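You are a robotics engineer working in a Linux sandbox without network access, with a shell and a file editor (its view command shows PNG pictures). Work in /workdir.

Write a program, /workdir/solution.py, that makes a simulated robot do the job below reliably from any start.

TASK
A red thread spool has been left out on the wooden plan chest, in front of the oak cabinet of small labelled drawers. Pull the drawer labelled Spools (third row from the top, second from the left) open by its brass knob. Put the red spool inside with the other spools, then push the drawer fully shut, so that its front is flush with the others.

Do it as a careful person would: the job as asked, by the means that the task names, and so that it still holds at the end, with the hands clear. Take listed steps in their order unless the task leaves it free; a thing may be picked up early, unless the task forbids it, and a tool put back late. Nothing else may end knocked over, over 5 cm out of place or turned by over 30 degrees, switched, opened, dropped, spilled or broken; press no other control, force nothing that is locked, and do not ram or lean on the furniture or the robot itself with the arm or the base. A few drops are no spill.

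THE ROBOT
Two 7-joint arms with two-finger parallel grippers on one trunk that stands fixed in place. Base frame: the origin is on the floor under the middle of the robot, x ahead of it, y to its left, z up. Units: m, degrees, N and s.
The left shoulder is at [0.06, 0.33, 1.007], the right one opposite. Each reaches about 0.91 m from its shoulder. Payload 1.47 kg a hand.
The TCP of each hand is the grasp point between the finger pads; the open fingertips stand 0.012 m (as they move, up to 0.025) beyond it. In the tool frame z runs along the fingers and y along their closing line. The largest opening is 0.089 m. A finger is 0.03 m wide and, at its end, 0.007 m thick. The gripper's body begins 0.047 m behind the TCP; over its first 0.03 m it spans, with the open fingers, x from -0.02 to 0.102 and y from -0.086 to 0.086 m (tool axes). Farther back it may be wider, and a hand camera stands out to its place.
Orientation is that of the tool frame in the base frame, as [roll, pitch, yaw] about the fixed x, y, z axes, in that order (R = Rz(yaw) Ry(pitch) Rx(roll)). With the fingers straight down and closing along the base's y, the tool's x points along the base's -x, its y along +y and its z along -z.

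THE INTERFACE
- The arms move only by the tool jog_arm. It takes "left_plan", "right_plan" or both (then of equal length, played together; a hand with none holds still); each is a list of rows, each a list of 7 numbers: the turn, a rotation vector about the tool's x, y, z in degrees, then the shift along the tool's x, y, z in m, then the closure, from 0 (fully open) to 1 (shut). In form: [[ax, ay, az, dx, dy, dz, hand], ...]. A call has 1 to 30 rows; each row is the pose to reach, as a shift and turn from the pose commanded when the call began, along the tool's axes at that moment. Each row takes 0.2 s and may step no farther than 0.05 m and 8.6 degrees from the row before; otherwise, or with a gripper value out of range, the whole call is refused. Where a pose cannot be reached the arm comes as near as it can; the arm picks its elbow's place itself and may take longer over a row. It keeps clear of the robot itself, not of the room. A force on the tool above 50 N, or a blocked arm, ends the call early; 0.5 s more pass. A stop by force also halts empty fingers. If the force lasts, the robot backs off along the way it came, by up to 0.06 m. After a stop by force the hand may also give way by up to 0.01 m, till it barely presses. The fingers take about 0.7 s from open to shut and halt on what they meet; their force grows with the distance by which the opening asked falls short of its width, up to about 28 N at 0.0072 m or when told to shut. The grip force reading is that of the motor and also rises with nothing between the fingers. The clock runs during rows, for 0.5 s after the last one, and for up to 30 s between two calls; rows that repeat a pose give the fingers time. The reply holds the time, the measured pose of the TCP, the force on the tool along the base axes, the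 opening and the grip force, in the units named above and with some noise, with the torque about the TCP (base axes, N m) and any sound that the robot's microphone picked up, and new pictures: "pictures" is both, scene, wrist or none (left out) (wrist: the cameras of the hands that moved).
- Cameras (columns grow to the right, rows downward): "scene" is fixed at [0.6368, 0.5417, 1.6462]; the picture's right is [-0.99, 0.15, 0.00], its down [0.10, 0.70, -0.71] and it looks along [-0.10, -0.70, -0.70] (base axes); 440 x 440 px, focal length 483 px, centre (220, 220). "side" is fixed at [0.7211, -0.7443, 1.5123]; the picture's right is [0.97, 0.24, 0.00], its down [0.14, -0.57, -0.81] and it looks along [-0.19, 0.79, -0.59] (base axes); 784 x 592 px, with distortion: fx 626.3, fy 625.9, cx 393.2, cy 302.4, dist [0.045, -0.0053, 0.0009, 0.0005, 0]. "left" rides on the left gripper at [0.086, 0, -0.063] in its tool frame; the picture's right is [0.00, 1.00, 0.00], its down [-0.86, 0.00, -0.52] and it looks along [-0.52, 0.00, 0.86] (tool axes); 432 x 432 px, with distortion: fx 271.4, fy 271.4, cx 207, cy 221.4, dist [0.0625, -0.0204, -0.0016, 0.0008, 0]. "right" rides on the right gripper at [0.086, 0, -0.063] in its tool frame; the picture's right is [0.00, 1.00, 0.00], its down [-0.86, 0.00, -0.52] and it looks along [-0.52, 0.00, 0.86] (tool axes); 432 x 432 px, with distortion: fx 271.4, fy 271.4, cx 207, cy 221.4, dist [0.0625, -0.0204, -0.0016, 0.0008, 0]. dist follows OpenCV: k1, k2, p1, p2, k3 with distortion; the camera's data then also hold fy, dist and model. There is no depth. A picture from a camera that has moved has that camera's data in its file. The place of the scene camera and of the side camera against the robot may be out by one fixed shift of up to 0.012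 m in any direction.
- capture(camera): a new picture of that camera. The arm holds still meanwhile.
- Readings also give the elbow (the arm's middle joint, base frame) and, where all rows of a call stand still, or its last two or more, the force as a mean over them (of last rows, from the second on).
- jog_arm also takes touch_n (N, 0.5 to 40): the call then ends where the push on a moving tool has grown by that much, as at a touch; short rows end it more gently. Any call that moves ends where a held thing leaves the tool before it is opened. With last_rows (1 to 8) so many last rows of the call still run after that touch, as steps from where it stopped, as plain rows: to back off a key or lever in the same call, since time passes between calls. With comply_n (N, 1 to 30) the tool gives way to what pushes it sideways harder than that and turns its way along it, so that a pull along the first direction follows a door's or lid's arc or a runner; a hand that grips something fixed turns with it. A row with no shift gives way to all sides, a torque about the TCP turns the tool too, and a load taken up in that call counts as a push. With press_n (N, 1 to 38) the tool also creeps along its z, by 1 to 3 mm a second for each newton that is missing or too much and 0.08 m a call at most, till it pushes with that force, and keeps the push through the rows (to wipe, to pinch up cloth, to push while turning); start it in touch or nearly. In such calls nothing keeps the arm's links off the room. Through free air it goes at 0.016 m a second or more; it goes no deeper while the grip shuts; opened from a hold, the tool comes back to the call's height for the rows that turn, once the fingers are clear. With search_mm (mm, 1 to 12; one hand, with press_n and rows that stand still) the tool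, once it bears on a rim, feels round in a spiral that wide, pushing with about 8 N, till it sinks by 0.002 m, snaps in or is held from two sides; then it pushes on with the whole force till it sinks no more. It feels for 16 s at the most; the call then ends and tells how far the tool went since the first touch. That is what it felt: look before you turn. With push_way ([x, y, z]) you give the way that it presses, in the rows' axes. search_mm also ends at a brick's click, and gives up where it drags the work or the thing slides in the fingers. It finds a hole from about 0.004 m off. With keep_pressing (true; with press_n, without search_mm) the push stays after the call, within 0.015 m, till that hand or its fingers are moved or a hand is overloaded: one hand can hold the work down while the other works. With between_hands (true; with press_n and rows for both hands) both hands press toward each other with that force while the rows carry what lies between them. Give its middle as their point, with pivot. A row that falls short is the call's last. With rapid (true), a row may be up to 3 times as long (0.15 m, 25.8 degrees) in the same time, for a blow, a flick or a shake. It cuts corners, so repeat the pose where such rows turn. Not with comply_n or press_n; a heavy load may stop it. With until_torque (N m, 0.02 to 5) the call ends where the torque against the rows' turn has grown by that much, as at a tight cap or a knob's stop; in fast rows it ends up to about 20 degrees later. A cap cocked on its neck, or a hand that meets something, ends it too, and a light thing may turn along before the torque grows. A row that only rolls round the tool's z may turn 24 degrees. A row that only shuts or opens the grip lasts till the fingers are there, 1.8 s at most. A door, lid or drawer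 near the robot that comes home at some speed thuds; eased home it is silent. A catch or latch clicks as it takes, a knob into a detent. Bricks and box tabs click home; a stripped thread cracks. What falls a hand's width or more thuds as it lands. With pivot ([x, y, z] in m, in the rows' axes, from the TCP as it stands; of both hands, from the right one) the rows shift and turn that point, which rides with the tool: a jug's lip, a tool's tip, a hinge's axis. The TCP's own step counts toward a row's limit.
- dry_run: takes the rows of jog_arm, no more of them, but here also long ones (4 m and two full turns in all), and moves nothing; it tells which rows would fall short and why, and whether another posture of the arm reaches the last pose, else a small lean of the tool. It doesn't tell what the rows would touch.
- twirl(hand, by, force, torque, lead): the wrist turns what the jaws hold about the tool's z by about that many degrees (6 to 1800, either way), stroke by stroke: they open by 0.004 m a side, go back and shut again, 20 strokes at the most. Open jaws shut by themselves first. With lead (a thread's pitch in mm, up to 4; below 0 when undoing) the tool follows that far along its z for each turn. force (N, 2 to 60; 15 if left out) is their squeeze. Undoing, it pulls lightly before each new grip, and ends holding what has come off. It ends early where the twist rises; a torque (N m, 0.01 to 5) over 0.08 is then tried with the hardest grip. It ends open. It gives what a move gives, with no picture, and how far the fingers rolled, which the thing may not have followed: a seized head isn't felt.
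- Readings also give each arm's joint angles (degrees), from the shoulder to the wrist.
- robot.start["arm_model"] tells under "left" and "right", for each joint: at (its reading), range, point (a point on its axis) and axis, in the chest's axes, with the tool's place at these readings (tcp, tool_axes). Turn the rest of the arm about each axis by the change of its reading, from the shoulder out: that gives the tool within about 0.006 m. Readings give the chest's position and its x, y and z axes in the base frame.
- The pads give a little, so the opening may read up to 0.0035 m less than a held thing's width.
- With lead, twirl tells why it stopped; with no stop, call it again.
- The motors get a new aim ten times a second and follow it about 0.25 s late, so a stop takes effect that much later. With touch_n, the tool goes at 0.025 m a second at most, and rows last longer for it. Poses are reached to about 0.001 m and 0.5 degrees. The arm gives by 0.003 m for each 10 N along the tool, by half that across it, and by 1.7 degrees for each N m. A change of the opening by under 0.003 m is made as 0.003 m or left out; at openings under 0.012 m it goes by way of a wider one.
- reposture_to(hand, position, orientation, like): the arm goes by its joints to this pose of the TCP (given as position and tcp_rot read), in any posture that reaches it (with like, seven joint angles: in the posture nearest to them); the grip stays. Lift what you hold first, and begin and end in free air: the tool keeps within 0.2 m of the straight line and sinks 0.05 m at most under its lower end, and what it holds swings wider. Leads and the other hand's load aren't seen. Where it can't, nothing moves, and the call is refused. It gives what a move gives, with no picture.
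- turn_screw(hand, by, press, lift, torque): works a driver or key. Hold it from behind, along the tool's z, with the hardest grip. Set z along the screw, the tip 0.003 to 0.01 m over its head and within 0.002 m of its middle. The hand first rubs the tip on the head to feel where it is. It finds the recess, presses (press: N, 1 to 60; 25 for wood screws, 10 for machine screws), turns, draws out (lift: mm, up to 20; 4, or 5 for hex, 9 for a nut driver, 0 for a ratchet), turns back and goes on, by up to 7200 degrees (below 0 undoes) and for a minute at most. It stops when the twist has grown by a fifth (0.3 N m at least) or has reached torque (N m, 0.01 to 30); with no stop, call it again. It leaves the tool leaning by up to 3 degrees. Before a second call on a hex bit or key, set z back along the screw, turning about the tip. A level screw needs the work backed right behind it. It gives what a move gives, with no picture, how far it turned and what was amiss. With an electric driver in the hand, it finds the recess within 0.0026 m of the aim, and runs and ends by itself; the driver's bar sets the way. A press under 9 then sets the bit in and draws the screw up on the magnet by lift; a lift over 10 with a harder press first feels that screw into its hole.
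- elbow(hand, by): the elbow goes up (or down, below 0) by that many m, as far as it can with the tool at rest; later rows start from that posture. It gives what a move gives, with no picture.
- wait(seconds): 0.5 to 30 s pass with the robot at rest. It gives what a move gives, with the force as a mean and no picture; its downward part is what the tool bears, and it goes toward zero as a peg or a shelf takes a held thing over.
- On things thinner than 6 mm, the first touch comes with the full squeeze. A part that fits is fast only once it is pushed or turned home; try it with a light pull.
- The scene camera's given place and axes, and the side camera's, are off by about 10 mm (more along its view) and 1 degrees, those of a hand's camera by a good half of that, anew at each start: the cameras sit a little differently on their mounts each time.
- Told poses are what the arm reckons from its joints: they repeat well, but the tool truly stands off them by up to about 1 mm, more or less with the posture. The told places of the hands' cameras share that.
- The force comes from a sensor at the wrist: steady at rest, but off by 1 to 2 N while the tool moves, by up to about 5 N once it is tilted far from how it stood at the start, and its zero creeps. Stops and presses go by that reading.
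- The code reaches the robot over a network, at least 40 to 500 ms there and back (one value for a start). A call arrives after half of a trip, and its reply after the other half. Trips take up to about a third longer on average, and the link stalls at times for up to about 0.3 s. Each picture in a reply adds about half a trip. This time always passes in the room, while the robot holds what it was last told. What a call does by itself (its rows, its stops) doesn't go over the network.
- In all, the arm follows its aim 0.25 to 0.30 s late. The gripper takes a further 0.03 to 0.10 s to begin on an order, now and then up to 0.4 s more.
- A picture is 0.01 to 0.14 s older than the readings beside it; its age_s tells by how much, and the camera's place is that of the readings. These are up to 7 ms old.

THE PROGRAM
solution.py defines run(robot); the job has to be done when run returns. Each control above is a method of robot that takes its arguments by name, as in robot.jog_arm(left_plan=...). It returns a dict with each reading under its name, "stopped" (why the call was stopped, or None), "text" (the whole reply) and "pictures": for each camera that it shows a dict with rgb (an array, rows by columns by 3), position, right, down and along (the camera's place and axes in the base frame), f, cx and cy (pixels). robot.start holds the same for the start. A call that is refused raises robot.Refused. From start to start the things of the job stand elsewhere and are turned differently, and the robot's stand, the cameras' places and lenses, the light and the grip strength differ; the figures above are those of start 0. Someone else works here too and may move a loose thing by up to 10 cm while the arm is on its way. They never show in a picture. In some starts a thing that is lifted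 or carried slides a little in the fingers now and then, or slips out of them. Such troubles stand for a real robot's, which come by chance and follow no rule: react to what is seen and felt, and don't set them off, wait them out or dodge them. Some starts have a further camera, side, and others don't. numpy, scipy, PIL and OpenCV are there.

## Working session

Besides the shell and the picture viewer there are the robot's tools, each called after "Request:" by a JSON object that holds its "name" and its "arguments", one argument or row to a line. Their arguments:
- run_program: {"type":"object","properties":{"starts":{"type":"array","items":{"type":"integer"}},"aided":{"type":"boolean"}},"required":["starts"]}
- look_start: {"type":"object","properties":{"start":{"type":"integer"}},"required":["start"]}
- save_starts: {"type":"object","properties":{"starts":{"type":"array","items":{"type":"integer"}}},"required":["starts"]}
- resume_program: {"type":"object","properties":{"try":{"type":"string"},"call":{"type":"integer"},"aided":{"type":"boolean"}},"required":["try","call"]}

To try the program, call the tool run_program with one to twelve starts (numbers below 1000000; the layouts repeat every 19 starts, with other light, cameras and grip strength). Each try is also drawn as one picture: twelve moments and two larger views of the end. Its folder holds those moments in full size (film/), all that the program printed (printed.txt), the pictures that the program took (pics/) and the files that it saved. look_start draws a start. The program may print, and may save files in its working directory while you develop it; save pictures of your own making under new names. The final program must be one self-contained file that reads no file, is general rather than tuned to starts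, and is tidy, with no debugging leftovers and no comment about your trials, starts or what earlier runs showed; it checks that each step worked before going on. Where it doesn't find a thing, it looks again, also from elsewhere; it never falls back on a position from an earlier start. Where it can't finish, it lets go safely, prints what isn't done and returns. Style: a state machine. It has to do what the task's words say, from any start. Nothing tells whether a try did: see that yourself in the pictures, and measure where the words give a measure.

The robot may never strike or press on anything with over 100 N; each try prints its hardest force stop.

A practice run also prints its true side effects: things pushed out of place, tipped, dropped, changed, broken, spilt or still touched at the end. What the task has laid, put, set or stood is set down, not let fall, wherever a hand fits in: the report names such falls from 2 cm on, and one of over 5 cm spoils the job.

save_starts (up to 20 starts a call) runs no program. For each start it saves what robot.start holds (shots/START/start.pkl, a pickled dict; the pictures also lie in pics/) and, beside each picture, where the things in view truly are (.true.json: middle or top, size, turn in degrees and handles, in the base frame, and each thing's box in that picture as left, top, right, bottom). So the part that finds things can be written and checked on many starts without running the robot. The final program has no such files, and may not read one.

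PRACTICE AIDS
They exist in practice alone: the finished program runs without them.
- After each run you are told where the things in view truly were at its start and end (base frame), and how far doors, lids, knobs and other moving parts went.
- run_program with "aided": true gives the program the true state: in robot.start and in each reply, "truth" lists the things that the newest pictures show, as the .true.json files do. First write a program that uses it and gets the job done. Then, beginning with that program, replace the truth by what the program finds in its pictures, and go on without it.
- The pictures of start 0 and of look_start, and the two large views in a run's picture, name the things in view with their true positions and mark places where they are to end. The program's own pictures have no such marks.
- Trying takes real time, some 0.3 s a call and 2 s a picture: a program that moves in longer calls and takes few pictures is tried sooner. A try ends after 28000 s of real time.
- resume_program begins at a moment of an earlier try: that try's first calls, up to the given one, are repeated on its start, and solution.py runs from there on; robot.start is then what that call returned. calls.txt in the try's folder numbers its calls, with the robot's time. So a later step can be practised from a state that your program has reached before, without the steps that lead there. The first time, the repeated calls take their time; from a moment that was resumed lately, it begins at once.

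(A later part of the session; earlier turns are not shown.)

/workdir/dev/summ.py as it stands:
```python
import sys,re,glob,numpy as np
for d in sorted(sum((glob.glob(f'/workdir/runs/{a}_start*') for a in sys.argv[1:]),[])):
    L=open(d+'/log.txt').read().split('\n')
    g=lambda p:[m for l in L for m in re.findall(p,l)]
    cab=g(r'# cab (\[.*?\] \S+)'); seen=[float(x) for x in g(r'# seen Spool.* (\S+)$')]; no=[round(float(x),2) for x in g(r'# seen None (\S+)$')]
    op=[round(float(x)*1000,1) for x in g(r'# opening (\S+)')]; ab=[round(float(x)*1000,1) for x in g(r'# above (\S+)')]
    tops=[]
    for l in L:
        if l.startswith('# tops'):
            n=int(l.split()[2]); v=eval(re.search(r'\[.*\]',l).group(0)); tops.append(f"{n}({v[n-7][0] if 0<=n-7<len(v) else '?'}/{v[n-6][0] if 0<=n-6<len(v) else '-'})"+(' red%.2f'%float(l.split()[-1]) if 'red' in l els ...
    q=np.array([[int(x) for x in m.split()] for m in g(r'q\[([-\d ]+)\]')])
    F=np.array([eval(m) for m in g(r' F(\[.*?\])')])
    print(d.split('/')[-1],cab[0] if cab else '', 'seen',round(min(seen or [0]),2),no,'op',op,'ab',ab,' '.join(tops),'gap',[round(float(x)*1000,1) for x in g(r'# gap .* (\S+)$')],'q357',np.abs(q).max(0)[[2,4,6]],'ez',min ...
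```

Request:
{"name": "run_program", "arguments": {
  "starts": [100,101,102,103,104,105,106,107,108,109,110,111]
}}

```text
start 100: the program ran to its end; ended at 204 s after 98 calls; force stops 0; side effects: none; picture: runs/009_start100/film.png
truly, at the start (base frame, m): spools drawer middle [0.933, 0.073, 0.897], slid to 0.0 (shut 0.0, open 0.21); thread spool middle [0.715, -0.25, 0.758], turned 0.0 degrees
truly, at the end (base frame, m): spools drawer middle [0.933, 0.073, 0.897], slid to -0.0 (shut 0.0, open 0.21); thread spool middle [0.92, 0.04, 0.893], turned -56.0 degrees; bunch of keys middle [0.655, 0.23, 0.743], turned 30.0 degrees; chalk drawer middle [0.933, 0.073, 1.012], slid to 0.0 (shut 0.0, open 0.21); slides drawer middle [0.933, 0.073, 1.127], slid to 0.0 (shut 0.0, open 0.21); stamps drawer middle [0.933, 0.228, 1.012], slid to 0.0 (shut 0.0, open 0.21); bulbs drawer middle [0.933, -0.082, 1.012], slid to 0.0 (shut 0.0, open 0.21); coins drawer middle [0.933, 0.228, 1.127], slid to 0.0 (shut 0.0, open 0.21); keys drawer middle [0.933, -0.082, 1.127], slid to 0.0 (shut 0.0, open 0.21); corks drawer middle [0.933, 0.228, 0.897], slid to 0.0 (shut 0.0, open 0.21); clips drawer middle [0.933, -0.082, 0.897], slid to 0.0 (shut 0.0, open 0.21); pebbles drawer middle [0.933, 0.073, 0.782], slid to 0.0 (shut 0.0, open 0.21)
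truly, parts that move: spools drawer slides from 0 (shut) to 210 (open) mm: 0 at the start, 0 to 206.9 on the way, -0 at the end; chalk drawer slides from 0 (shut) to 210 (open) mm: 0 at the start, 0 to 0 on the way, 0 at the end; clips drawer slides from 0 (shut) to 210 (open) mm: 0 at the start, 0 to 0 on the way, 0 at the end; corks drawer slides from 0 (shut) to 210 (open) mm: 0 at the start, 0 to 0 on the way, 0 at the end; bulbs drawer slides from 0 (shut) to 210 (open) mm: 0 at the start, 0 to 0 on the way, 0 at the end; stamps drawer slides from 0 (shut) to 210 (open) mm: 0 at the start, 0 to 0 on the way, 0 at the end; pebbles drawer slides from 0 (shut) to 210 (open) mm: 0 at the start, 0 to 0 on the way, 0 at the end; slides drawer slides from 0 (shut) to 210 (open) mm: 0 at the start, 0 to 0 on the way, 0 at the end
r took [ 0.715 -0.253] up az 7 lean 25
l took [ 0.676 -0.15 ] up az -18 lean 30
Done: the red spool is in the Spools drawer, and the drawer is shut.

start 101: the program ran to its end; ended at 221 s after 130 calls; force stops 0; side effects: none; picture: runs/009_start101/film.png
truly, at the start (base frame, m): spools drawer middle [0.983, 0.123, 0.897], slid to 0.0 (shut 0.0, open 0.21); thread spool middle [0.727, -0.2, 0.758], turned 0.0 degrees
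truly, at the end (base frame, m): spools drawer middle [0.983, 0.123, 0.897], slid to -0.0 (shut 0.0, open 0.21); thread spool middle [0.972, 0.086, 0.893], turned -39.0 degrees; bunch of keys middle [0.667, 0.28, 0.743], turned 30.0 degrees; chalk drawer middle [0.983, 0.123, 1.012], slid to 0.0 (shut 0.0, open 0.21); slides drawer middle [0.983, 0.123, 1.127], slid to 0.0 (shut 0.0, open 0.21); bulbs drawer middle [0.983, -0.032, 1.012], slid to 0.0 (shut 0.0, open 0.21); stamps drawer middle [0.983, 0.277, 1.012], slid to 0.0 (shut 0.0, open 0.21); keys drawer middle [0.983, -0.032, 1.127], slid to 0.0 (shut 0.0, open 0.21); coins drawer middle [0.983, 0.277, 1.127], slid to 0.0 (shut 0.0, open 0.21); clips drawer middle [0.983, -0.032, 0.897], slid to 0.0 (shut 0.0, open 0.21); corks drawer middle [0.983, 0.277, 0.897], slid to 0.0 (shut 0.0, open 0.21); pebbles drawer middle [0.983, 0.123, 0.782], slid to 0.0 (shut 0.0, open 0.21)
truly, parts that move: spools drawer slides from 0 (shut) to 210 (open) mm: 0 at the start, 0 to 206.7 on the way, -0 at the end; chalk drawer slides from 0 (shut) to 210 (open) mm: 0 at the start, 0 to 0 on the way, 0 at the end; corks drawer slides from 0 (shut) to 210 (open) mm: 0 at the start, 0 to 0 on the way, 0 at the end; clips drawer slides from 0 (shut) to 210 (open) mm: 0 at the start, 0 to 0 on the way, 0 at the end; stamps drawer slides from 0 (shut) to 210 (open) mm: 0 at the start, 0 to 0 on the way, 0 at the end; bulbs drawer slides from 0 (shut) to 210 (open) mm: 0 at the start, 0 to 0 on the way, 0 at the end; pebbles drawer slides from 0 (shut) to 210 (open) mm: 0 at the start, 0 to 0 on the way, 0 at the end; slides drawer slides from 0 (shut) to 210 (open) mm: 0 at the start, 0 to 0 on the way, 0 at the end
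r took [ 0.727 -0.2  ] up az 11 lean 25
r took [ 0.764 -0.135] up az 15 lean 25
l took [ 0.726 -0.102] up az -33 lean 30
Done: the red spool is in the Spools drawer, and the drawer is shut.

start 102: the program ran to its end; ended at 139 s after 79 calls; force stops 0; side effects: none; picture: runs/009_start102/film.png
truly, at the start (base frame, m): spools drawer middle [0.933, 0.123, 0.897], slid to 0.0 (shut 0.0, open 0.21); thread spool middle [0.7, -0.2, 0.758], turned 0.0 degrees
truly, at the end (base frame, m): spools drawer middle [0.933, 0.123, 0.897], slid to -0.0 (shut 0.0, open 0.21); thread spool middle [0.92, 0.087, 0.893], turned -47.0 degrees; bunch of keys middle [0.64, 0.28, 0.743], turned 30.0 degrees; chalk drawer middle [0.933, 0.123, 1.012], slid to 0.0 (shut 0.0, open 0.21); slides drawer middle [0.933, 0.123, 1.127], slid to 0.0 (shut 0.0, open 0.21); bulbs drawer middle [0.933, -0.032, 1.012], slid to 0.0 (shut 0.0, open 0.21); stamps drawer middle [0.933, 0.277, 1.012], slid to 0.0 (shut 0.0, open 0.21); keys drawer middle [0.933, -0.032, 1.127], slid to 0.0 (shut 0.0, open 0.21); coins drawer middle [0.933, 0.277, 1.127], slid to 0.0 (shut 0.0, open 0.21); clips drawer middle [0.933, -0.032, 0.897], slid to 0.0 (shut 0.0, open 0.21); corks drawer middle [0.933, 0.277, 0.897], slid to 0.0 (shut 0.0, open 0.21); pebbles drawer middle [0.933, 0.123, 0.782], slid to 0.0 (shut 0.0, open 0.21); bag with stamps middle [0.63, -0.47, 0.74], its own corners [[0.559, -0.539, 0.74], [0.708, -0.531, 0.74], [0.701, -0.401, 0.74], [0.552, -0.409, 0.74]], 100% lying open
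truly, parts that move: spools drawer slides from 0 (shut) to 210 (open) mm: 0 at the start, 0 to 207.6 on the way, -0 at the end; chalk drawer slides from 0 (shut) to 210 (open) mm: 0 at the start, 0 to 0 on the way, 0 at the end; corks drawer slides from 0 (shut) to 210 (open) mm: 0 at the start, 0 to 0 on the way, 0 at the end; stamps drawer slides from 0 (shut) to 210 (open) mm: 0 at the start, 0 to 0 on the way, 0 at the end; clips drawer slides from 0 (shut) to 210 (open) mm: 0 at the start, 0 to 0 on the way, 0 at the end; bulbs drawer slides from 0 (shut) to 210 (open) mm: 0 at the start, 0 to 0 on the way, 0 at the end; pebbles drawer slides from 0 (shut) to 210 (open) mm: 0 at the start, 0 to 0 on the way, 0 at the end; slides drawer slides from 0 (shut) to 210 (open) mm: 0 at the start, 0 to 0 on the way, 0 at the end
l took [ 0.701 -0.199] up az -39 lean 30
Done: the red spool is in the Spools drawer, and the drawer is shut.

start 103: the program ran to its end; ended at 178 s after 99 calls; force stops 0; side effects: none; picture: runs/009_start103/film.png
truly, at the start (base frame, m): spools drawer middle [0.933, 0.073, 0.897], slid to 0.0 (shut 0.0, open 0.21); thread spool middle [0.661, -0.25, 0.758], turned 0.0 degrees
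truly, at the end (base frame, m): spools drawer middle [0.933, 0.073, 0.897], slid to -0.0 (shut 0.0, open 0.21); thread spool middle [0.919, 0.037, 0.893], turned -49.0 degrees; bunch of keys middle [0.601, 0.23, 0.743], turned 30.0 degrees; chalk drawer middle [0.933, 0.073, 1.012], slid to 0.0 (shut 0.0, open 0.21); slides drawer middle [0.933, 0.073, 1.127], slid to 0.0 (shut 0.0, open 0.21); stamps drawer middle [0.933, 0.228, 1.012], slid to 0.0 (shut 0.0, open 0.21); bulbs drawer middle [0.933, -0.082, 1.012], slid to 0.0 (shut 0.0, open 0.21); coins drawer middle [0.933, 0.228, 1.127], slid to 0.0 (shut 0.0, open 0.21); keys drawer middle [0.933, -0.082, 1.127], slid to 0.0 (shut 0.0, open 0.21); corks drawer middle [0.933, 0.228, 0.897], slid to 0.0 (shut 0.0, open 0.21); clips drawer middle [0.933, -0.082, 0.897], slid to 0.0 (shut 0.0, open 0.21); pebbles drawer middle [0.933, 0.073, 0.782], slid to 0.0 (shut 0.0, open 0.21)
truly, parts that move: spools drawer slides from 0 (shut) to 210 (open) mm: 0 at the start, 0 to 208.5 on the way, -0 at the end; chalk drawer slides from 0 (shut) to 210 (open) mm: 0 at the start, 0 to 0 on the way, 0 at the end; bulbs drawer slides from 0 (shut) to 210 (open) mm: 0 at the start, 0 to 0 on the way, 0 at the end; clips drawer slides from 0 (shut) to 210 (open) mm: 0 at the start, 0 to 0 on the way, 0 at the end; stamps drawer slides from 0 (shut) to 210 (open) mm: 0 at the start, 0 to 0 on the way, 0 at the end; corks drawer slides from 0 (shut) to 210 (open) mm: 0 at the start, 0 to 0 on the way, 0 at the end; slides drawer slides from 0 (shut) to 210 (open) mm: 0 at the start, 0 to 0 on the way, 0 at the end; pebbles drawer slides from 0 (shut) to 210 (open) mm: 0 at the start, 0 to 0 on the way, 0 at the end
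r took [ 0.662 -0.252] up az 7 lean 25
l took [ 0.675 -0.152] up az -18 lean 30
Done: the red spool is in the Spools drawer, and the drawer is shut.

start 104: the program ran to its end; ended at 202 s after 106 calls; force stops 0; side effects: none; picture: runs/009_start104/film.png
truly, at the start (base frame, m): spools drawer middle [0.983, 0.173, 0.897], slid to 0.0 (shut 0.0, open 0.21); thread spool middle [0.781, -0.15, 0.758], turned 0.0 degrees
truly, at the end (base frame, m): spools drawer middle [0.983, 0.173, 0.897], slid to 0.0 (shut 0.0, open 0.21); thread spool middle [0.971, 0.139, 0.893], turned -48.0 degrees; bunch of keys middle [0.721, 0.33, 0.743], turned 30.0 degrees; chalk drawer middle [0.983, 0.173, 1.012], slid to 0.0 (shut 0.0, open 0.21); slides drawer middle [0.983, 0.173, 1.127], slid to 0.0 (shut 0.0, open 0.21); stamps drawer middle [0.983, 0.327, 1.012], slid to 0.0 (shut 0.0, open 0.21); bulbs drawer middle [0.983, 0.018, 1.012], slid to 0.0 (shut 0.0, open 0.21); coins drawer middle [0.983, 0.327, 1.127], slid to 0.0 (shut 0.0, open 0.21); keys drawer middle [0.983, 0.018, 1.127], slid to 0.0 (shut 0.0, open 0.21); corks drawer middle [0.983, 0.327, 0.897], slid to 0.0 (shut 0.0, open 0.21); clips drawer middle [0.983, 0.018, 0.897], slid to 0.0 (shut 0.0, open 0.21); pebbles drawer middle [0.983, 0.173, 0.782], slid to 0.0 (shut 0.0, open 0.21)
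truly, parts that move: spools drawer slides from 0 (shut) to 210 (open) mm: 0 at the start, 0 to 207.5 on the way, 0 at the end; chalk drawer slides from 0 (shut) to 210 (open) mm: 0 at the start, 0 to 0 on the way, 0 at the end; corks drawer slides from 0 (shut) to 210 (open) mm: 0 at the start, 0 to 0 on the way, 0 at the end; stamps drawer slides from 0 (shut) to 210 (open) mm: 0 at the start, 0 to 0 on the way, 0 at the end; clips drawer slides from 0 (shut) to 210 (open) mm: 0 at the start, 0 to 0 on the way, 0 at the end; bulbs drawer slides from 0 (shut) to 210 (open) mm: 0 at the start, 0 to 0 on the way, 0 at the end; pebbles drawer slides from 0 (shut) to 210 (open) mm: 0 at the start, 0 to 0 on the way, 0 at the end; slides drawer slides from 0 (shut) to 210 (open) mm: 0 at the start, 0 to 0 on the way, 0 at the end
r took [ 0.782 -0.152] up az 14 lean 30
l took [ 0.724 -0.05 ] up az -30 lean 30
Done: the red spool is in the Spools drawer, and the drawer is shut.

start 105: the program ran to its end; ended at 204 s after 102 calls; force stops 0; side effects: none; picture: runs/009_start105/film.png
truly, at the start (base frame, m): spools drawer middle [0.933, 0.073, 0.897], slid to 0.0 (shut 0.0, open 0.21); thread spool middle [0.74, -0.25, 0.758], turned 0.0 degrees
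truly, at the end (base frame, m): spools drawer middle [0.933, 0.073, 0.897], slid to -0.0 (shut 0.0, open 0.21); thread spool middle [0.918, 0.036, 0.893], turned -10.0 degrees; bunch of keys middle [0.68, 0.23, 0.743], turned 30.0 degrees; chalk drawer middle [0.933, 0.073, 1.012], slid to 0.0 (shut 0.0, open 0.21); slides drawer middle [0.933, 0.073, 1.127], slid to 0.0 (shut 0.0, open 0.21); stamps drawer middle [0.933, 0.228, 1.012], slid to 0.0 (shut 0.0, open 0.21); bulbs drawer middle [0.933, -0.082, 1.012], slid to 0.0 (shut 0.0, open 0.21); coins drawer middle [0.933, 0.228, 1.127], slid to 0.0 (shut 0.0, open 0.21); keys drawer middle [0.933, -0.082, 1.127], slid to 0.0 (shut 0.0, open 0.21); corks drawer middle [0.933, 0.228, 0.897], slid to 0.0 (shut 0.0, open 0.21); clips drawer middle [0.933, -0.082, 0.897], slid to 0.0 (shut 0.0, open 0.21); pebbles drawer middle [0.933, 0.073, 0.782], slid to 0.0 (shut 0.0, open 0.21)
truly, parts that move: spools drawer slides from 0 (shut) to 210 (open) mm: 0 at the start, 0 to 206.2 on the way, -0 at the end; chalk drawer slides from 0 (shut) to 210 (open) mm: 0 at the start, 0 to 0 on the way, 0 at the end; corks drawer slides from 0 (shut) to 210 (open) mm: 0 at the start, 0 to 0 on the way, 0 at the end; stamps drawer slides from 0 (shut) to 210 (open) mm: 0 at the start, 0 to 0 on the way, 0 at the end; clips drawer slides from 0 (shut) to 210 (open) mm: 0 at the start, 0 to 0 on the way, 0 at the end; bulbs drawer slides from 0 (shut) to 210 (open) mm: 0 at the start, 0 to 0 on the way, 0 at the end; pebbles drawer slides from 0 (shut) to 210 (open) mm: 0 at the start, 0 to 0 on the way, 0 at the end; slides drawer slides from 0 (shut) to 210 (open) mm: 0 at the start, 0 to 0 on the way, 0 at the end
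r took [ 0.741 -0.251] up az -33 lean 25
l took [ 0.673 -0.153] up az -28 lean 30
Done: the red spool is in the Spools drawer, and the drawer is shut.

start 106: the program ran to its end; ended at 157 s after 90 calls; force stops 0; side effects: none; picture: runs/009_start106/film.png
truly, at the start (base frame, m): spools drawer middle [0.933, 0.173, 0.897], slid to 0.0 (shut 0.0, open 0.21); thread spool middle [0.691, -0.15, 0.758], turned 0.0 degrees
truly, at the end (base frame, m): spools drawer middle [0.933, 0.173, 0.897], slid to 0.0 (shut 0.0, open 0.21); thread spool middle [0.92, 0.138, 0.893], turned -42.0 degrees; bunch of keys middle [0.631, 0.33, 0.743], turned 30.0 degrees; chalk drawer middle [0.933, 0.173, 1.012], slid to 0.0 (shut 0.0, open 0.21); slides drawer middle [0.933, 0.173, 1.127], slid to 0.0 (shut 0.0, open 0.21); stamps drawer middle [0.933, 0.327, 1.012], slid to 0.0 (shut 0.0, open 0.21); bulbs drawer middle [0.933, 0.018, 1.012], slid to 0.0 (shut 0.0, open 0.21); coins drawer middle [0.933, 0.327, 1.127], slid to 0.0 (shut 0.0, open 0.21); keys drawer middle [0.933, 0.018, 1.127], slid to 0.0 (shut 0.0, open 0.21); corks drawer middle [0.933, 0.327, 0.897], slid to 0.0 (shut 0.0, open 0.21); clips drawer middle [0.933, 0.018, 0.897], slid to 0.0 (shut 0.0, open 0.21); pebbles drawer middle [0.933, 0.173, 0.782], slid to 0.0 (shut 0.0, open 0.21); bag with stamps middle [0.63, -0.42, 0.74], its own corners [[0.559, -0.489, 0.74], [0.708, -0.481, 0.74], [0.701, -0.351, 0.74], [0.552, -0.359, 0.74]], 100% lying open
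truly, parts that move: spools drawer slides from 0 (shut) to 210 (open) mm: 0 at the start, 0 to 206.6 on the way, 0 at the end; chalk drawer slides from 0 (shut) to 210 (open) mm: 0 at the start, 0 to 0 on the way, 0 at the end; clips drawer slides from 0 (shut) to 210 (open) mm: 0 at the start, 0 to 0 on the way, 0 at the end; bulbs drawer slides from 0 (shut) to 210 (open) mm: 0 at the start, 0 to 0 on the way, 0 at the end; corks drawer slides from 0 (shut) to 210 (open) mm: 0 at the start, 0 to 0 on the way, 0 at the end; stamps drawer slides from 0 (shut) to 210 (open) mm: 0 at the start, 0 to 0 on the way, 0 at the end; pebbles drawer slides from 0 (shut) to 210 (open) mm: 0 at the start, 0 to 0 on the way, 0 at the end; slides drawer slides from 0 (shut) to 210 (open) mm: 0 at the start, 0 to 0 on the way, 0 at the end
l took [ 0.598 -0.113] up az -39 lean 30
Done: the red spool is in the Spools drawer, and the drawer is shut.

start 107: the program ran to its end; ended at 171 s after 96 calls; force stops 0; side effects: none; picture: runs/009_start107/film.png
truly, at the start (base frame, m): spools drawer middle [0.933, 0.073, 0.897], slid to 0.0 (shut 0.0, open 0.21); thread spool middle [0.734, -0.25, 0.758], turned 0.0 degrees
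truly, at the end (base frame, m): spools drawer middle [0.933, 0.073, 0.897], slid to 0.0 (shut 0.0, open 0.21); thread spool middle [0.919, 0.038, 0.893], turned -47.0 degrees; bunch of keys middle [0.674, 0.23, 0.743], turned 30.0 degrees; chalk drawer middle [0.933, 0.073, 1.012], slid to 0.0 (shut 0.0, open 0.21); slides drawer middle [0.933, 0.073, 1.127], slid to 0.0 (shut 0.0, open 0.21); bulbs drawer middle [0.933, -0.082, 1.012], slid to 0.0 (shut 0.0, open 0.21); stamps drawer middle [0.933, 0.228, 1.012], slid to 0.0 (shut 0.0, open 0.21); keys drawer middle [0.933, -0.082, 1.127], slid to 0.0 (shut 0.0, open 0.21); coins drawer middle [0.933, 0.228, 1.127], slid to 0.0 (shut 0.0, open 0.21); clips drawer middle [0.933, -0.082, 0.897], slid to 0.0 (shut 0.0, open 0.21); corks drawer middle [0.933, 0.228, 0.897], slid to 0.0 (shut 0.0, open 0.21); pebbles drawer middle [0.933, 0.073, 0.782], slid to 0.0 (shut 0.0, open 0.21)
truly, parts that move: spools drawer slides from 0 (shut) to 210 (open) mm: 0 at the start, 0 to 206.3 on the way, 0 at the end; chalk drawer slides from 0 (shut) to 210 (open) mm: 0 at the start, 0 to 0 on the way, 0 at the end; bulbs drawer slides from 0 (shut) to 210 (open) mm: 0 at the start, 0 to 0 on the way, 0 at the end; clips drawer slides from 0 (shut) to 210 (open) mm: 0 at the start, 0 to 0 on the way, 0 at the end; stamps drawer slides from 0 (shut) to 210 (open) mm: 0 at the start, 0 to 0 on the way, 0 at the end; corks drawer slides from 0 (shut) to 210 (open) mm: 0 at the start, 0 to 0 on the way, 0 at the end; slides drawer slides from 0 (shut) to 210 (open) mm: 0 at the start, 0 to 0 on the way, 0 at the end; pebbles drawer slides from 0 (shut) to 210 (open) mm: 0 at the start, 0 to 0 on the way, 0 at the end
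r took [ 0.735 -0.25 ] up az 7 lean 35
l took [ 0.673 -0.154] up az -28 lean 30
Done: the red spool is in the Spools drawer, and the drawer is shut.

start 108: the program ran to its end; ended at 157 s after 92 calls; force stops 0; side effects: none; picture: runs/009_start108/film.png
truly, at the start (base frame, m): spools drawer middle [0.933, 0.123, 0.897], slid to 0.0 (shut 0.0, open 0.21); thread spool middle [0.688, -0.2, 0.758], turned 0.0 degrees
truly, at the end (base frame, m): spools drawer middle [0.933, 0.123, 0.897], slid to -0.0 (shut 0.0, open 0.21); thread spool middle [0.921, 0.089, 0.893], turned -42.0 degrees; bunch of keys middle [0.628, 0.28, 0.743], turned 30.0 degrees; chalk drawer middle [0.933, 0.123, 1.012], slid to 0.0 (shut 0.0, open 0.21); slides drawer middle [0.933, 0.123, 1.127], slid to 0.0 (shut 0.0, open 0.21); stamps drawer middle [0.933, 0.277, 1.012], slid to 0.0 (shut 0.0, open 0.21); bulbs drawer middle [0.933, -0.032, 1.012], slid to 0.0 (shut 0.0, open 0.21); coins drawer middle [0.933, 0.277, 1.127], slid to 0.0 (shut 0.0, open 0.21); keys drawer middle [0.933, -0.032, 1.127], slid to 0.0 (shut 0.0, open 0.21); corks drawer middle [0.933, 0.277, 0.897], slid to 0.0 (shut 0.0, open 0.21); clips drawer middle [0.933, -0.032, 0.897], slid to 0.0 (shut 0.0, open 0.21); pebbles drawer middle [0.933, 0.123, 0.782], slid to 0.0 (shut 0.0, open 0.21)
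truly, parts that move: spools drawer slides from 0 (shut) to 210 (open) mm: 0 at the start, 0 to 208 on the way, -0 at the end; chalk drawer slides from 0 (shut) to 210 (open) mm: 0 at the start, 0 to 0 on the way, 0 at the end; corks drawer slides from 0 (shut) to 210 (open) mm: 0 at the start, 0 to 0 on the way, 0 at the end; stamps drawer slides from 0 (shut) to 210 (open) mm: 0 at the start, 0 to 0 on the way, 0 at the end; clips drawer slides from 0 (shut) to 210 (open) mm: 0 at the start, 0 to 0 on the way, 0 at the end; bulbs drawer slides from 0 (shut) to 210 (open) mm: 0 at the start, 0 to 0 on the way, 0 at the end; pebbles drawer slides from 0 (shut) to 210 (open) mm: 0 at the start, 0 to 0 on the way, 0 at the end; slides drawer slides from 0 (shut) to 210 (open) mm: 0 at the start, 0 to 0 on the way, 0 at the end
l took [ 0.62  -0.169] up az -42 lean 30
Done: the red spool is in the Spools drawer, and the drawer is shut.

start 109: the program ran to its end; ended at 191 s after 112 calls; force stops 0; side effects: none; picture: runs/009_start109/film.png
truly, at the start (base frame, m): spools drawer middle [0.933, 0.073, 0.897], slid to 0.0 (shut 0.0, open 0.21); thread spool middle [0.679, -0.25, 0.758], turned 0.0 degrees
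truly, at the end (base frame, m): spools drawer middle [0.933, 0.073, 0.897], slid to 0.0 (shut 0.0, open 0.21); thread spool middle [0.92, 0.04, 0.893], turned -49.0 degrees; bunch of keys middle [0.619, 0.23, 0.743], turned 30.0 degrees; chalk drawer middle [0.933, 0.073, 1.012], slid to 0.0 (shut 0.0, open 0.21); slides drawer middle [0.933, 0.073, 1.127], slid to 0.0 (shut 0.0, open 0.21); stamps drawer middle [0.933, 0.228, 1.012], slid to 0.0 (shut 0.0, open 0.21); bulbs drawer middle [0.933, -0.082, 1.012], slid to 0.0 (shut 0.0, open 0.21); coins drawer middle [0.933, 0.228, 1.127], slid to 0.0 (shut 0.0, open 0.21); keys drawer middle [0.933, -0.082, 1.127], slid to 0.0 (shut 0.0, open 0.21); corks drawer middle [0.933, 0.228, 0.897], slid to 0.0 (shut 0.0, open 0.21); clips drawer middle [0.933, -0.082, 0.897], slid to 0.0 (shut 0.0, open 0.21); pebbles drawer middle [0.933, 0.073, 0.782], slid to 0.0 (shut 0.0, open 0.21)
truly, parts that move: spools drawer slides from 0 (shut) to 210 (open) mm: 0 at the start, 0 to 206.2 on the way, 0 at the end; chalk drawer slides from 0 (shut) to 210 (open) mm: 0 at the start, 0 to 0 on the way, 0 at the end; corks drawer slides from 0 (shut) to 210 (open) mm: 0 at the start, 0 to 0 on the way, 0 at the end; stamps drawer slides from 0 (shut) to 210 (open) mm: 0 at the start, 0 to 0 on the way, 0 at the end; pebbles drawer slides from 0 (shut) to 210 (open) mm: 0 at the start, 0 to 0 on the way, 0 at the end; clips drawer slides from 0 (shut) to 210 (open) mm: 0 at the start, 0 to 0 on the way, 0 at the end; bulbs drawer slides from 0 (shut) to 210 (open) mm: 0 at the start, 0 to 0 on the way, 0 at the end; slides drawer slides from 0 (shut) to 210 (open) mm: 0 at the start, 0 to 0 on the way, 0 at the end
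r took [ 0.669 -0.337] up az -1 lean 25
l took [ 0.673 -0.152] up az -18 lean 30
Done: the red spool is in the Spools drawer, and the drawer is shut.

start 110: the program ran to its end; ended at 141 s after 78 calls; force stops 0; side effects: none; picture: runs/009_start110/film.png
truly, at the start (base frame, m): spools drawer middle [0.933, 0.173, 0.897], slid to 0.0 (shut 0.0, open 0.21); thread spool middle [0.703, -0.15, 0.758], turned 0.0 degrees
truly, at the end (base frame, m): spools drawer middle [0.933, 0.173, 0.897], slid to -0.0 (shut 0.0, open 0.21); thread spool middle [0.921, 0.139, 0.893], turned -48.0 degrees; bunch of keys middle [0.643, 0.33, 0.743], turned 30.0 degrees; chalk drawer middle [0.933, 0.173, 1.012], slid to 0.0 (shut 0.0, open 0.21); slides drawer middle [0.933, 0.173, 1.127], slid to 0.0 (shut 0.0, open 0.21); stamps drawer middle [0.933, 0.327, 1.012], slid to 0.0 (shut 0.0, open 0.21); bulbs drawer middle [0.933, 0.018, 1.012], slid to 0.0 (shut 0.0, open 0.21); coins drawer middle [0.933, 0.327, 1.127], slid to 0.0 (shut 0.0, open 0.21); keys drawer middle [0.933, 0.018, 1.127], slid to 0.0 (shut 0.0, open 0.21); corks drawer middle [0.933, 0.327, 0.897], slid to 0.0 (shut 0.0, open 0.21); clips drawer middle [0.933, 0.018, 0.897], slid to 0.0 (shut 0.0, open 0.21); pebbles drawer middle [0.933, 0.173, 0.782], slid to 0.0 (shut 0.0, open 0.21); bag with stamps middle [0.63, -0.42, 0.74], its own corners [[0.559, -0.489, 0.74], [0.708, -0.481, 0.74], [0.701, -0.351, 0.74], [0.552, -0.359, 0.74]], 100% lying open
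truly, parts that move: spools drawer slides from 0 (shut) to 210 (open) mm: 0 at the start, 0 to 206.6 on the way, -0 at the end; chalk drawer slides from 0 (shut) to 210 (open) mm: 0 at the start, 0 to 0 on the way, 0 at the end; clips drawer slides from 0 (shut) to 210 (open) mm: 0 at the start, 0 to 0 on the way, 0 at the end; bulbs drawer slides from 0 (shut) to 210 (open) mm: 0 at the start, 0 to 0 on the way, 0 at the end; corks drawer slides from 0 (shut) to 210 (open) mm: 0 at the start, 0 to 0 on the way, 0 at the end; pebbles drawer slides from 0 (shut) to 210 (open) mm: 0 at the start, 0 to 0 on the way, 0 at the end; stamps drawer slides from 0 (shut) to 210 (open) mm: 0 at the start, 0 to 0 on the way, 0 at the end; slides drawer slides from 0 (shut) to 210 (open) mm: 0 at the start, 0 to 0 on the way, 0 at the end
l took [ 0.702 -0.149] up az -37 lean 30
Done: the red spool is in the Spools drawer, and the drawer is shut.

start 111: the program ran to its end; ended at 237 s after 122 calls; force stops 0; side effects: none; picture: runs/009_start111/film.png
truly, at the start (base frame, m): spools drawer middle [0.983, 0.123, 0.897], slid to 0.0 (shut 0.0, open 0.21); thread spool middle [0.723, -0.2, 0.758], turned 0.0 degrees
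truly, at the end (base frame, m): spools drawer middle [0.983, 0.123, 0.897], slid to -0.0 (shut 0.0, open 0.21); thread spool middle [0.97, 0.086, 0.893], turned -41.0 degrees; bunch of keys middle [0.663, 0.28, 0.743], turned 30.0 degrees; chalk drawer middle [0.983, 0.123, 1.012], slid to 0.0 (shut 0.0, open 0.21); slides drawer middle [0.983, 0.123, 1.127], slid to 0.0 (shut 0.0, open 0.21); bulbs drawer middle [0.983, -0.032, 1.012], slid to 0.0 (shut 0.0, open 0.21); stamps drawer middle [0.983, 0.277, 1.012], slid to 0.0 (shut 0.0, open 0.21); keys drawer middle [0.983, -0.032, 1.127], slid to 0.0 (shut 0.0, open 0.21); coins drawer middle [0.983, 0.277, 1.127], slid to 0.0 (shut 0.0, open 0.21); clips drawer middle [0.983, -0.032, 0.897], slid to 0.0 (shut 0.0, open 0.21); corks drawer middle [0.983, 0.277, 0.897], slid to 0.0 (shut 0.0, open 0.21); pebbles drawer middle [0.983, 0.123, 0.782], slid to 0.0 (shut 0.0, open 0.21)
truly, parts that move: spools drawer slides from 0 (shut) to 210 (open) mm: 0 at the start, 0 to 206.3 on the way, -0 at the end; chalk drawer slides from 0 (shut) to 210 (open) mm: 0 at the start, 0 to 0 on the way, 0 at the end; bulbs drawer slides from 0 (shut) to 210 (open) mm: 0 at the start, 0 to 0 on the way, 0 at the end; clips drawer slides from 0 (shut) to 210 (open) mm: 0 at the start, 0 to 0 on the way, 0 at the end; stamps drawer slides from 0 (shut) to 210 (open) mm: 0 at the start, 0 to 0 on the way, 0 at the end; corks drawer slides from 0 (shut) to 210 (open) mm: 0 at the start, 0 to 0 on the way, 0 at the end; slides drawer slides from 0 (shut) to 210 (open) mm: 0 at the start, 0 to 0 on the way, 0 at the end; pebbles drawer slides from 0 (shut) to 210 (open) mm: 0 at the start, 0 to 0 on the way, 0 at the end
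r took [ 0.723 -0.199] up az 11 lean 25
l took [ 0.723 -0.104] up az -33 lean 30
Done: the red spool is in the Spools drawer, and the drawer is shut.
```

```bash
cd /workdir; cp solution.py dev/sol_009.py; python3 dev/summ.py 009; python3 dev/links.py 009 | cut -c1-170
```

```text
009_start100 [0.8243 0.074  0.9423] 0.01 seen 0.89 [] op [-0.1, 206.5, 206.6, -0.5] ab [1.1, 0.5] 8(0.62/0.19) 8(0.59/0.22) 9(0.64/0.22) red0.08 gap [3.4] q357 [ 60  69 136] ez 1.10 F 5.0 short 0
009_start101 [0.8741 0.1218 0.942 ] 0.1 seen 0.86 [] op [0.0, 206.8, 206.5, -0.7] ab [0.5, 0.7, 0.6] 8(0.6/0.19) 8(0.55/0.26) 9(0.63/0.18) red0.12 gap [3.2, 3.2] q357 [ 37  57 136] ez 1.08 F 5.5 short 0
009_start102 [0.8246 0.1218 0.9424] -0.03 seen 0.85 [] op [-0.7, 207.9, 207.9, -0.2] ab [-0.6] 8(0.6/0.22) 8(0.54/0.28) 9(0.66/0.21) red0.16 gap [3.5] q357 [ 44  64 136] ez 1.04 F 7.5 short 0
009_start103 [0.8238 0.0724 0.9424] -0.04 seen 0.85 [] op [-1.2, 208.0, 207.8, -0.5] ab [0.2, -0.4] 8(0.65/0.21) 8(0.59/0.23) 9(0.65/0.17) red0.09 gap [3.5] q357 [ 61  69 136] ez 1.10 F 4.5 short 0
009_start104 [0.8738 0.1738 0.939 ] 0.08 seen 0.91 [] op [0.3, 206.7, 207.0, 0.2] ab [0.2, 0.8] 8(0.63/0.26) 8(0.56/0.3) 9(0.64/0.2) red0.07 gap [4.0] q357 [ 35  47 136] ez 1.09 F 3.7 short 0
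009_start105 [0.8233 0.0714 0.9428] -0.08 seen 0.88 [] op [-0.1, 205.7, 205.7, -0.3] ab [1.1, 0.2] 8(0.63/0.21) 8(0.62/0.24) 9(0.66/0.19) red0.09 gap [3.5] q357 [122  76 136] ez 1.10 F 4.0 short 0
009_start106 [0.8252 0.1731 0.9423] -0.02 seen 0.89 [0.54] op [0.5, 206.7, 206.4, -0.1] ab [-0.5] 8(0.6/0.26) 8(0.57/0.29) 9(0.64/0.22) red0.07 gap [3.4, 3.4] q357 [ 46  56 136] ez 1.13 F 6.4 short 0
009_start107 [0.8237 0.0715 0.9419] -0.04 seen 0.86 [] op [-0.0, 206.3, 205.9, 0.2] ab [-0.0, 1.0] 8(0.65/0.23) 8(0.59/0.26) 9(0.67/0.21) red0.12 gap [3.5] q357 [ 53  70 136] ez 1.10 F 7.9 short 0
009_start108 [0.8235 0.1226 0.9426] -0.06 seen 0.74 [] op [-0.2, 208.3, 208.2, -0.7] ab [0.1] 8(0.63/0.2) 8(0.56/0.27) 9(0.64/0.18) red0.09 gap [4.0, 4.0, 4.0] q357 [ 43  64 136] ez 1.12 F 7.5 short 0
009_start109 [0.8227 0.073  0.9421] 0.1 seen 0.86 [0.42] op [-0.2, 206.1, 206.3, 0.0] ab [0.0, 3.7] 8(0.65/0.2) 8(0.61/0.23) 9(0.65/0.17) red0.10 gap [4.0] q357 [ 59  69 136] ez 1.10 F 6.8 short 0
009_start110 [0.8237 0.1727 0.9419] -0.1 seen 0.87 [] op [0.1, 206.4, 206.3, -0.4] ab [1.0] 8(0.57/0.25) 8(0.55/0.3) 9(0.63/0.2) red0.06 gap [4.0] q357 [ 43  57 136] ez 1.09 F 4.3 short 0
009_start111 [0.8739 0.121  0.9402] 0.05 seen 0.89 [] op [1.0, 206.5, 206.9, 1.0, 1.4, 1.3, 1.0] ab [-0.2, 1.1] 8(0.63/0.23) 8(0.57/0.27) 9(0.64/0.17) red0.11 gap [3.5] q357 [ 36  58 136] ez 1.08 F 13.5 short 0
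009_start100 [('j7', np.float64(0.077)), ('off', np.float64(0.088)), ('fore', np.float64(0.089))] ('j7', 'left', '137.7', '-0.1269 -0.1452  0.0515', [-0.275, -0.059, 0.11
009_start101 [('j7', np.float64(0.081)), ('off', np.float64(0.091)), ('fore', np.float64(0.101))] ('j7', 'left', '165.2', '-0.1265 -0.1462  0.0516', [-0.298, -0.086, 0.06
009_start102 [('j7', np.float64(0.101)), ('off', np.float64(0.097)), ('fore', np.float64(0.097))] ('fore', 'left', '81.7', '-0.1272 -0.1456  0.0513', [-0.286, -0.105, 0.0
009_start103 [('j7', np.float64(0.085)), ('off', np.float64(0.095)), ('fore', np.float64(0.095))] ('j7', 'left', '118.6', '-0.1265 -0.1461  0.0521', [-0.28, -0.065, 0.116
009_start104 [('j7', np.float64(0.084)), ('off', np.float64(0.104)), ('fore', np.float64(0.112))] ('j7', 'left', '139.4', '-0.1273 -0.1471  0.051 ', [-0.298, -0.089, 0.10
009_start105 [('j7', np.float64(0.076)), ('off', np.float64(0.085)), ('fore', np.float64(0.089))] ('j7', 'left', '139.4', '-0.1261 -0.1467  0.051 ', [-0.275, -0.061, 0.10
009_start106 [('j7', np.float64(0.084)), ('off', np.float64(0.096)), ('fore', np.float64(0.101))] ('j7', 'left', '99.6', '-0.1267 -0.1462  0.0518', [-0.289, -0.08, 0.106]
009_start107 [('j7', np.float64(0.092)), ('off', np.float64(0.088)), ('fore', np.float64(0.089))] ('off', 'left', '108.1', '-0.157  -0.2227 -0.1654', [-0.29, -0.095, 0.01
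009_start108 [('j7', np.float64(0.077)), ('off', np.float64(0.103)), ('fore', np.float64(0.11))] ('j7', 'left', '101.1', '-0.1266 -0.1452  0.0518', [-0.297, -0.066, 0.105
009_start109 [('j7', np.float64(0.087)), ('off', np.float64(0.096)), ('fore', np.float64(0.096))] ('j7', 'left', '133.2', '-0.1264 -0.1449  0.0516', [-0.277, -0.072, 0.11
009_start110 [('j7', np.float64(0.088)), ('off', np.float64(0.099)), ('fore', np.float64(0.105))] ('j7', 'left', '83.7', '-0.1258 -0.1462  0.0522', [-0.298, -0.089, 0.07]
009_start111 [('j7', np.float64(0.082)), ('off', np.float64(0.094)), ('fore', np.float64(0.103))] ('j7', 'left', '121.1', '-0.1262 -0.1461  0.0523', [-0.299, -0.088, 0.06
```

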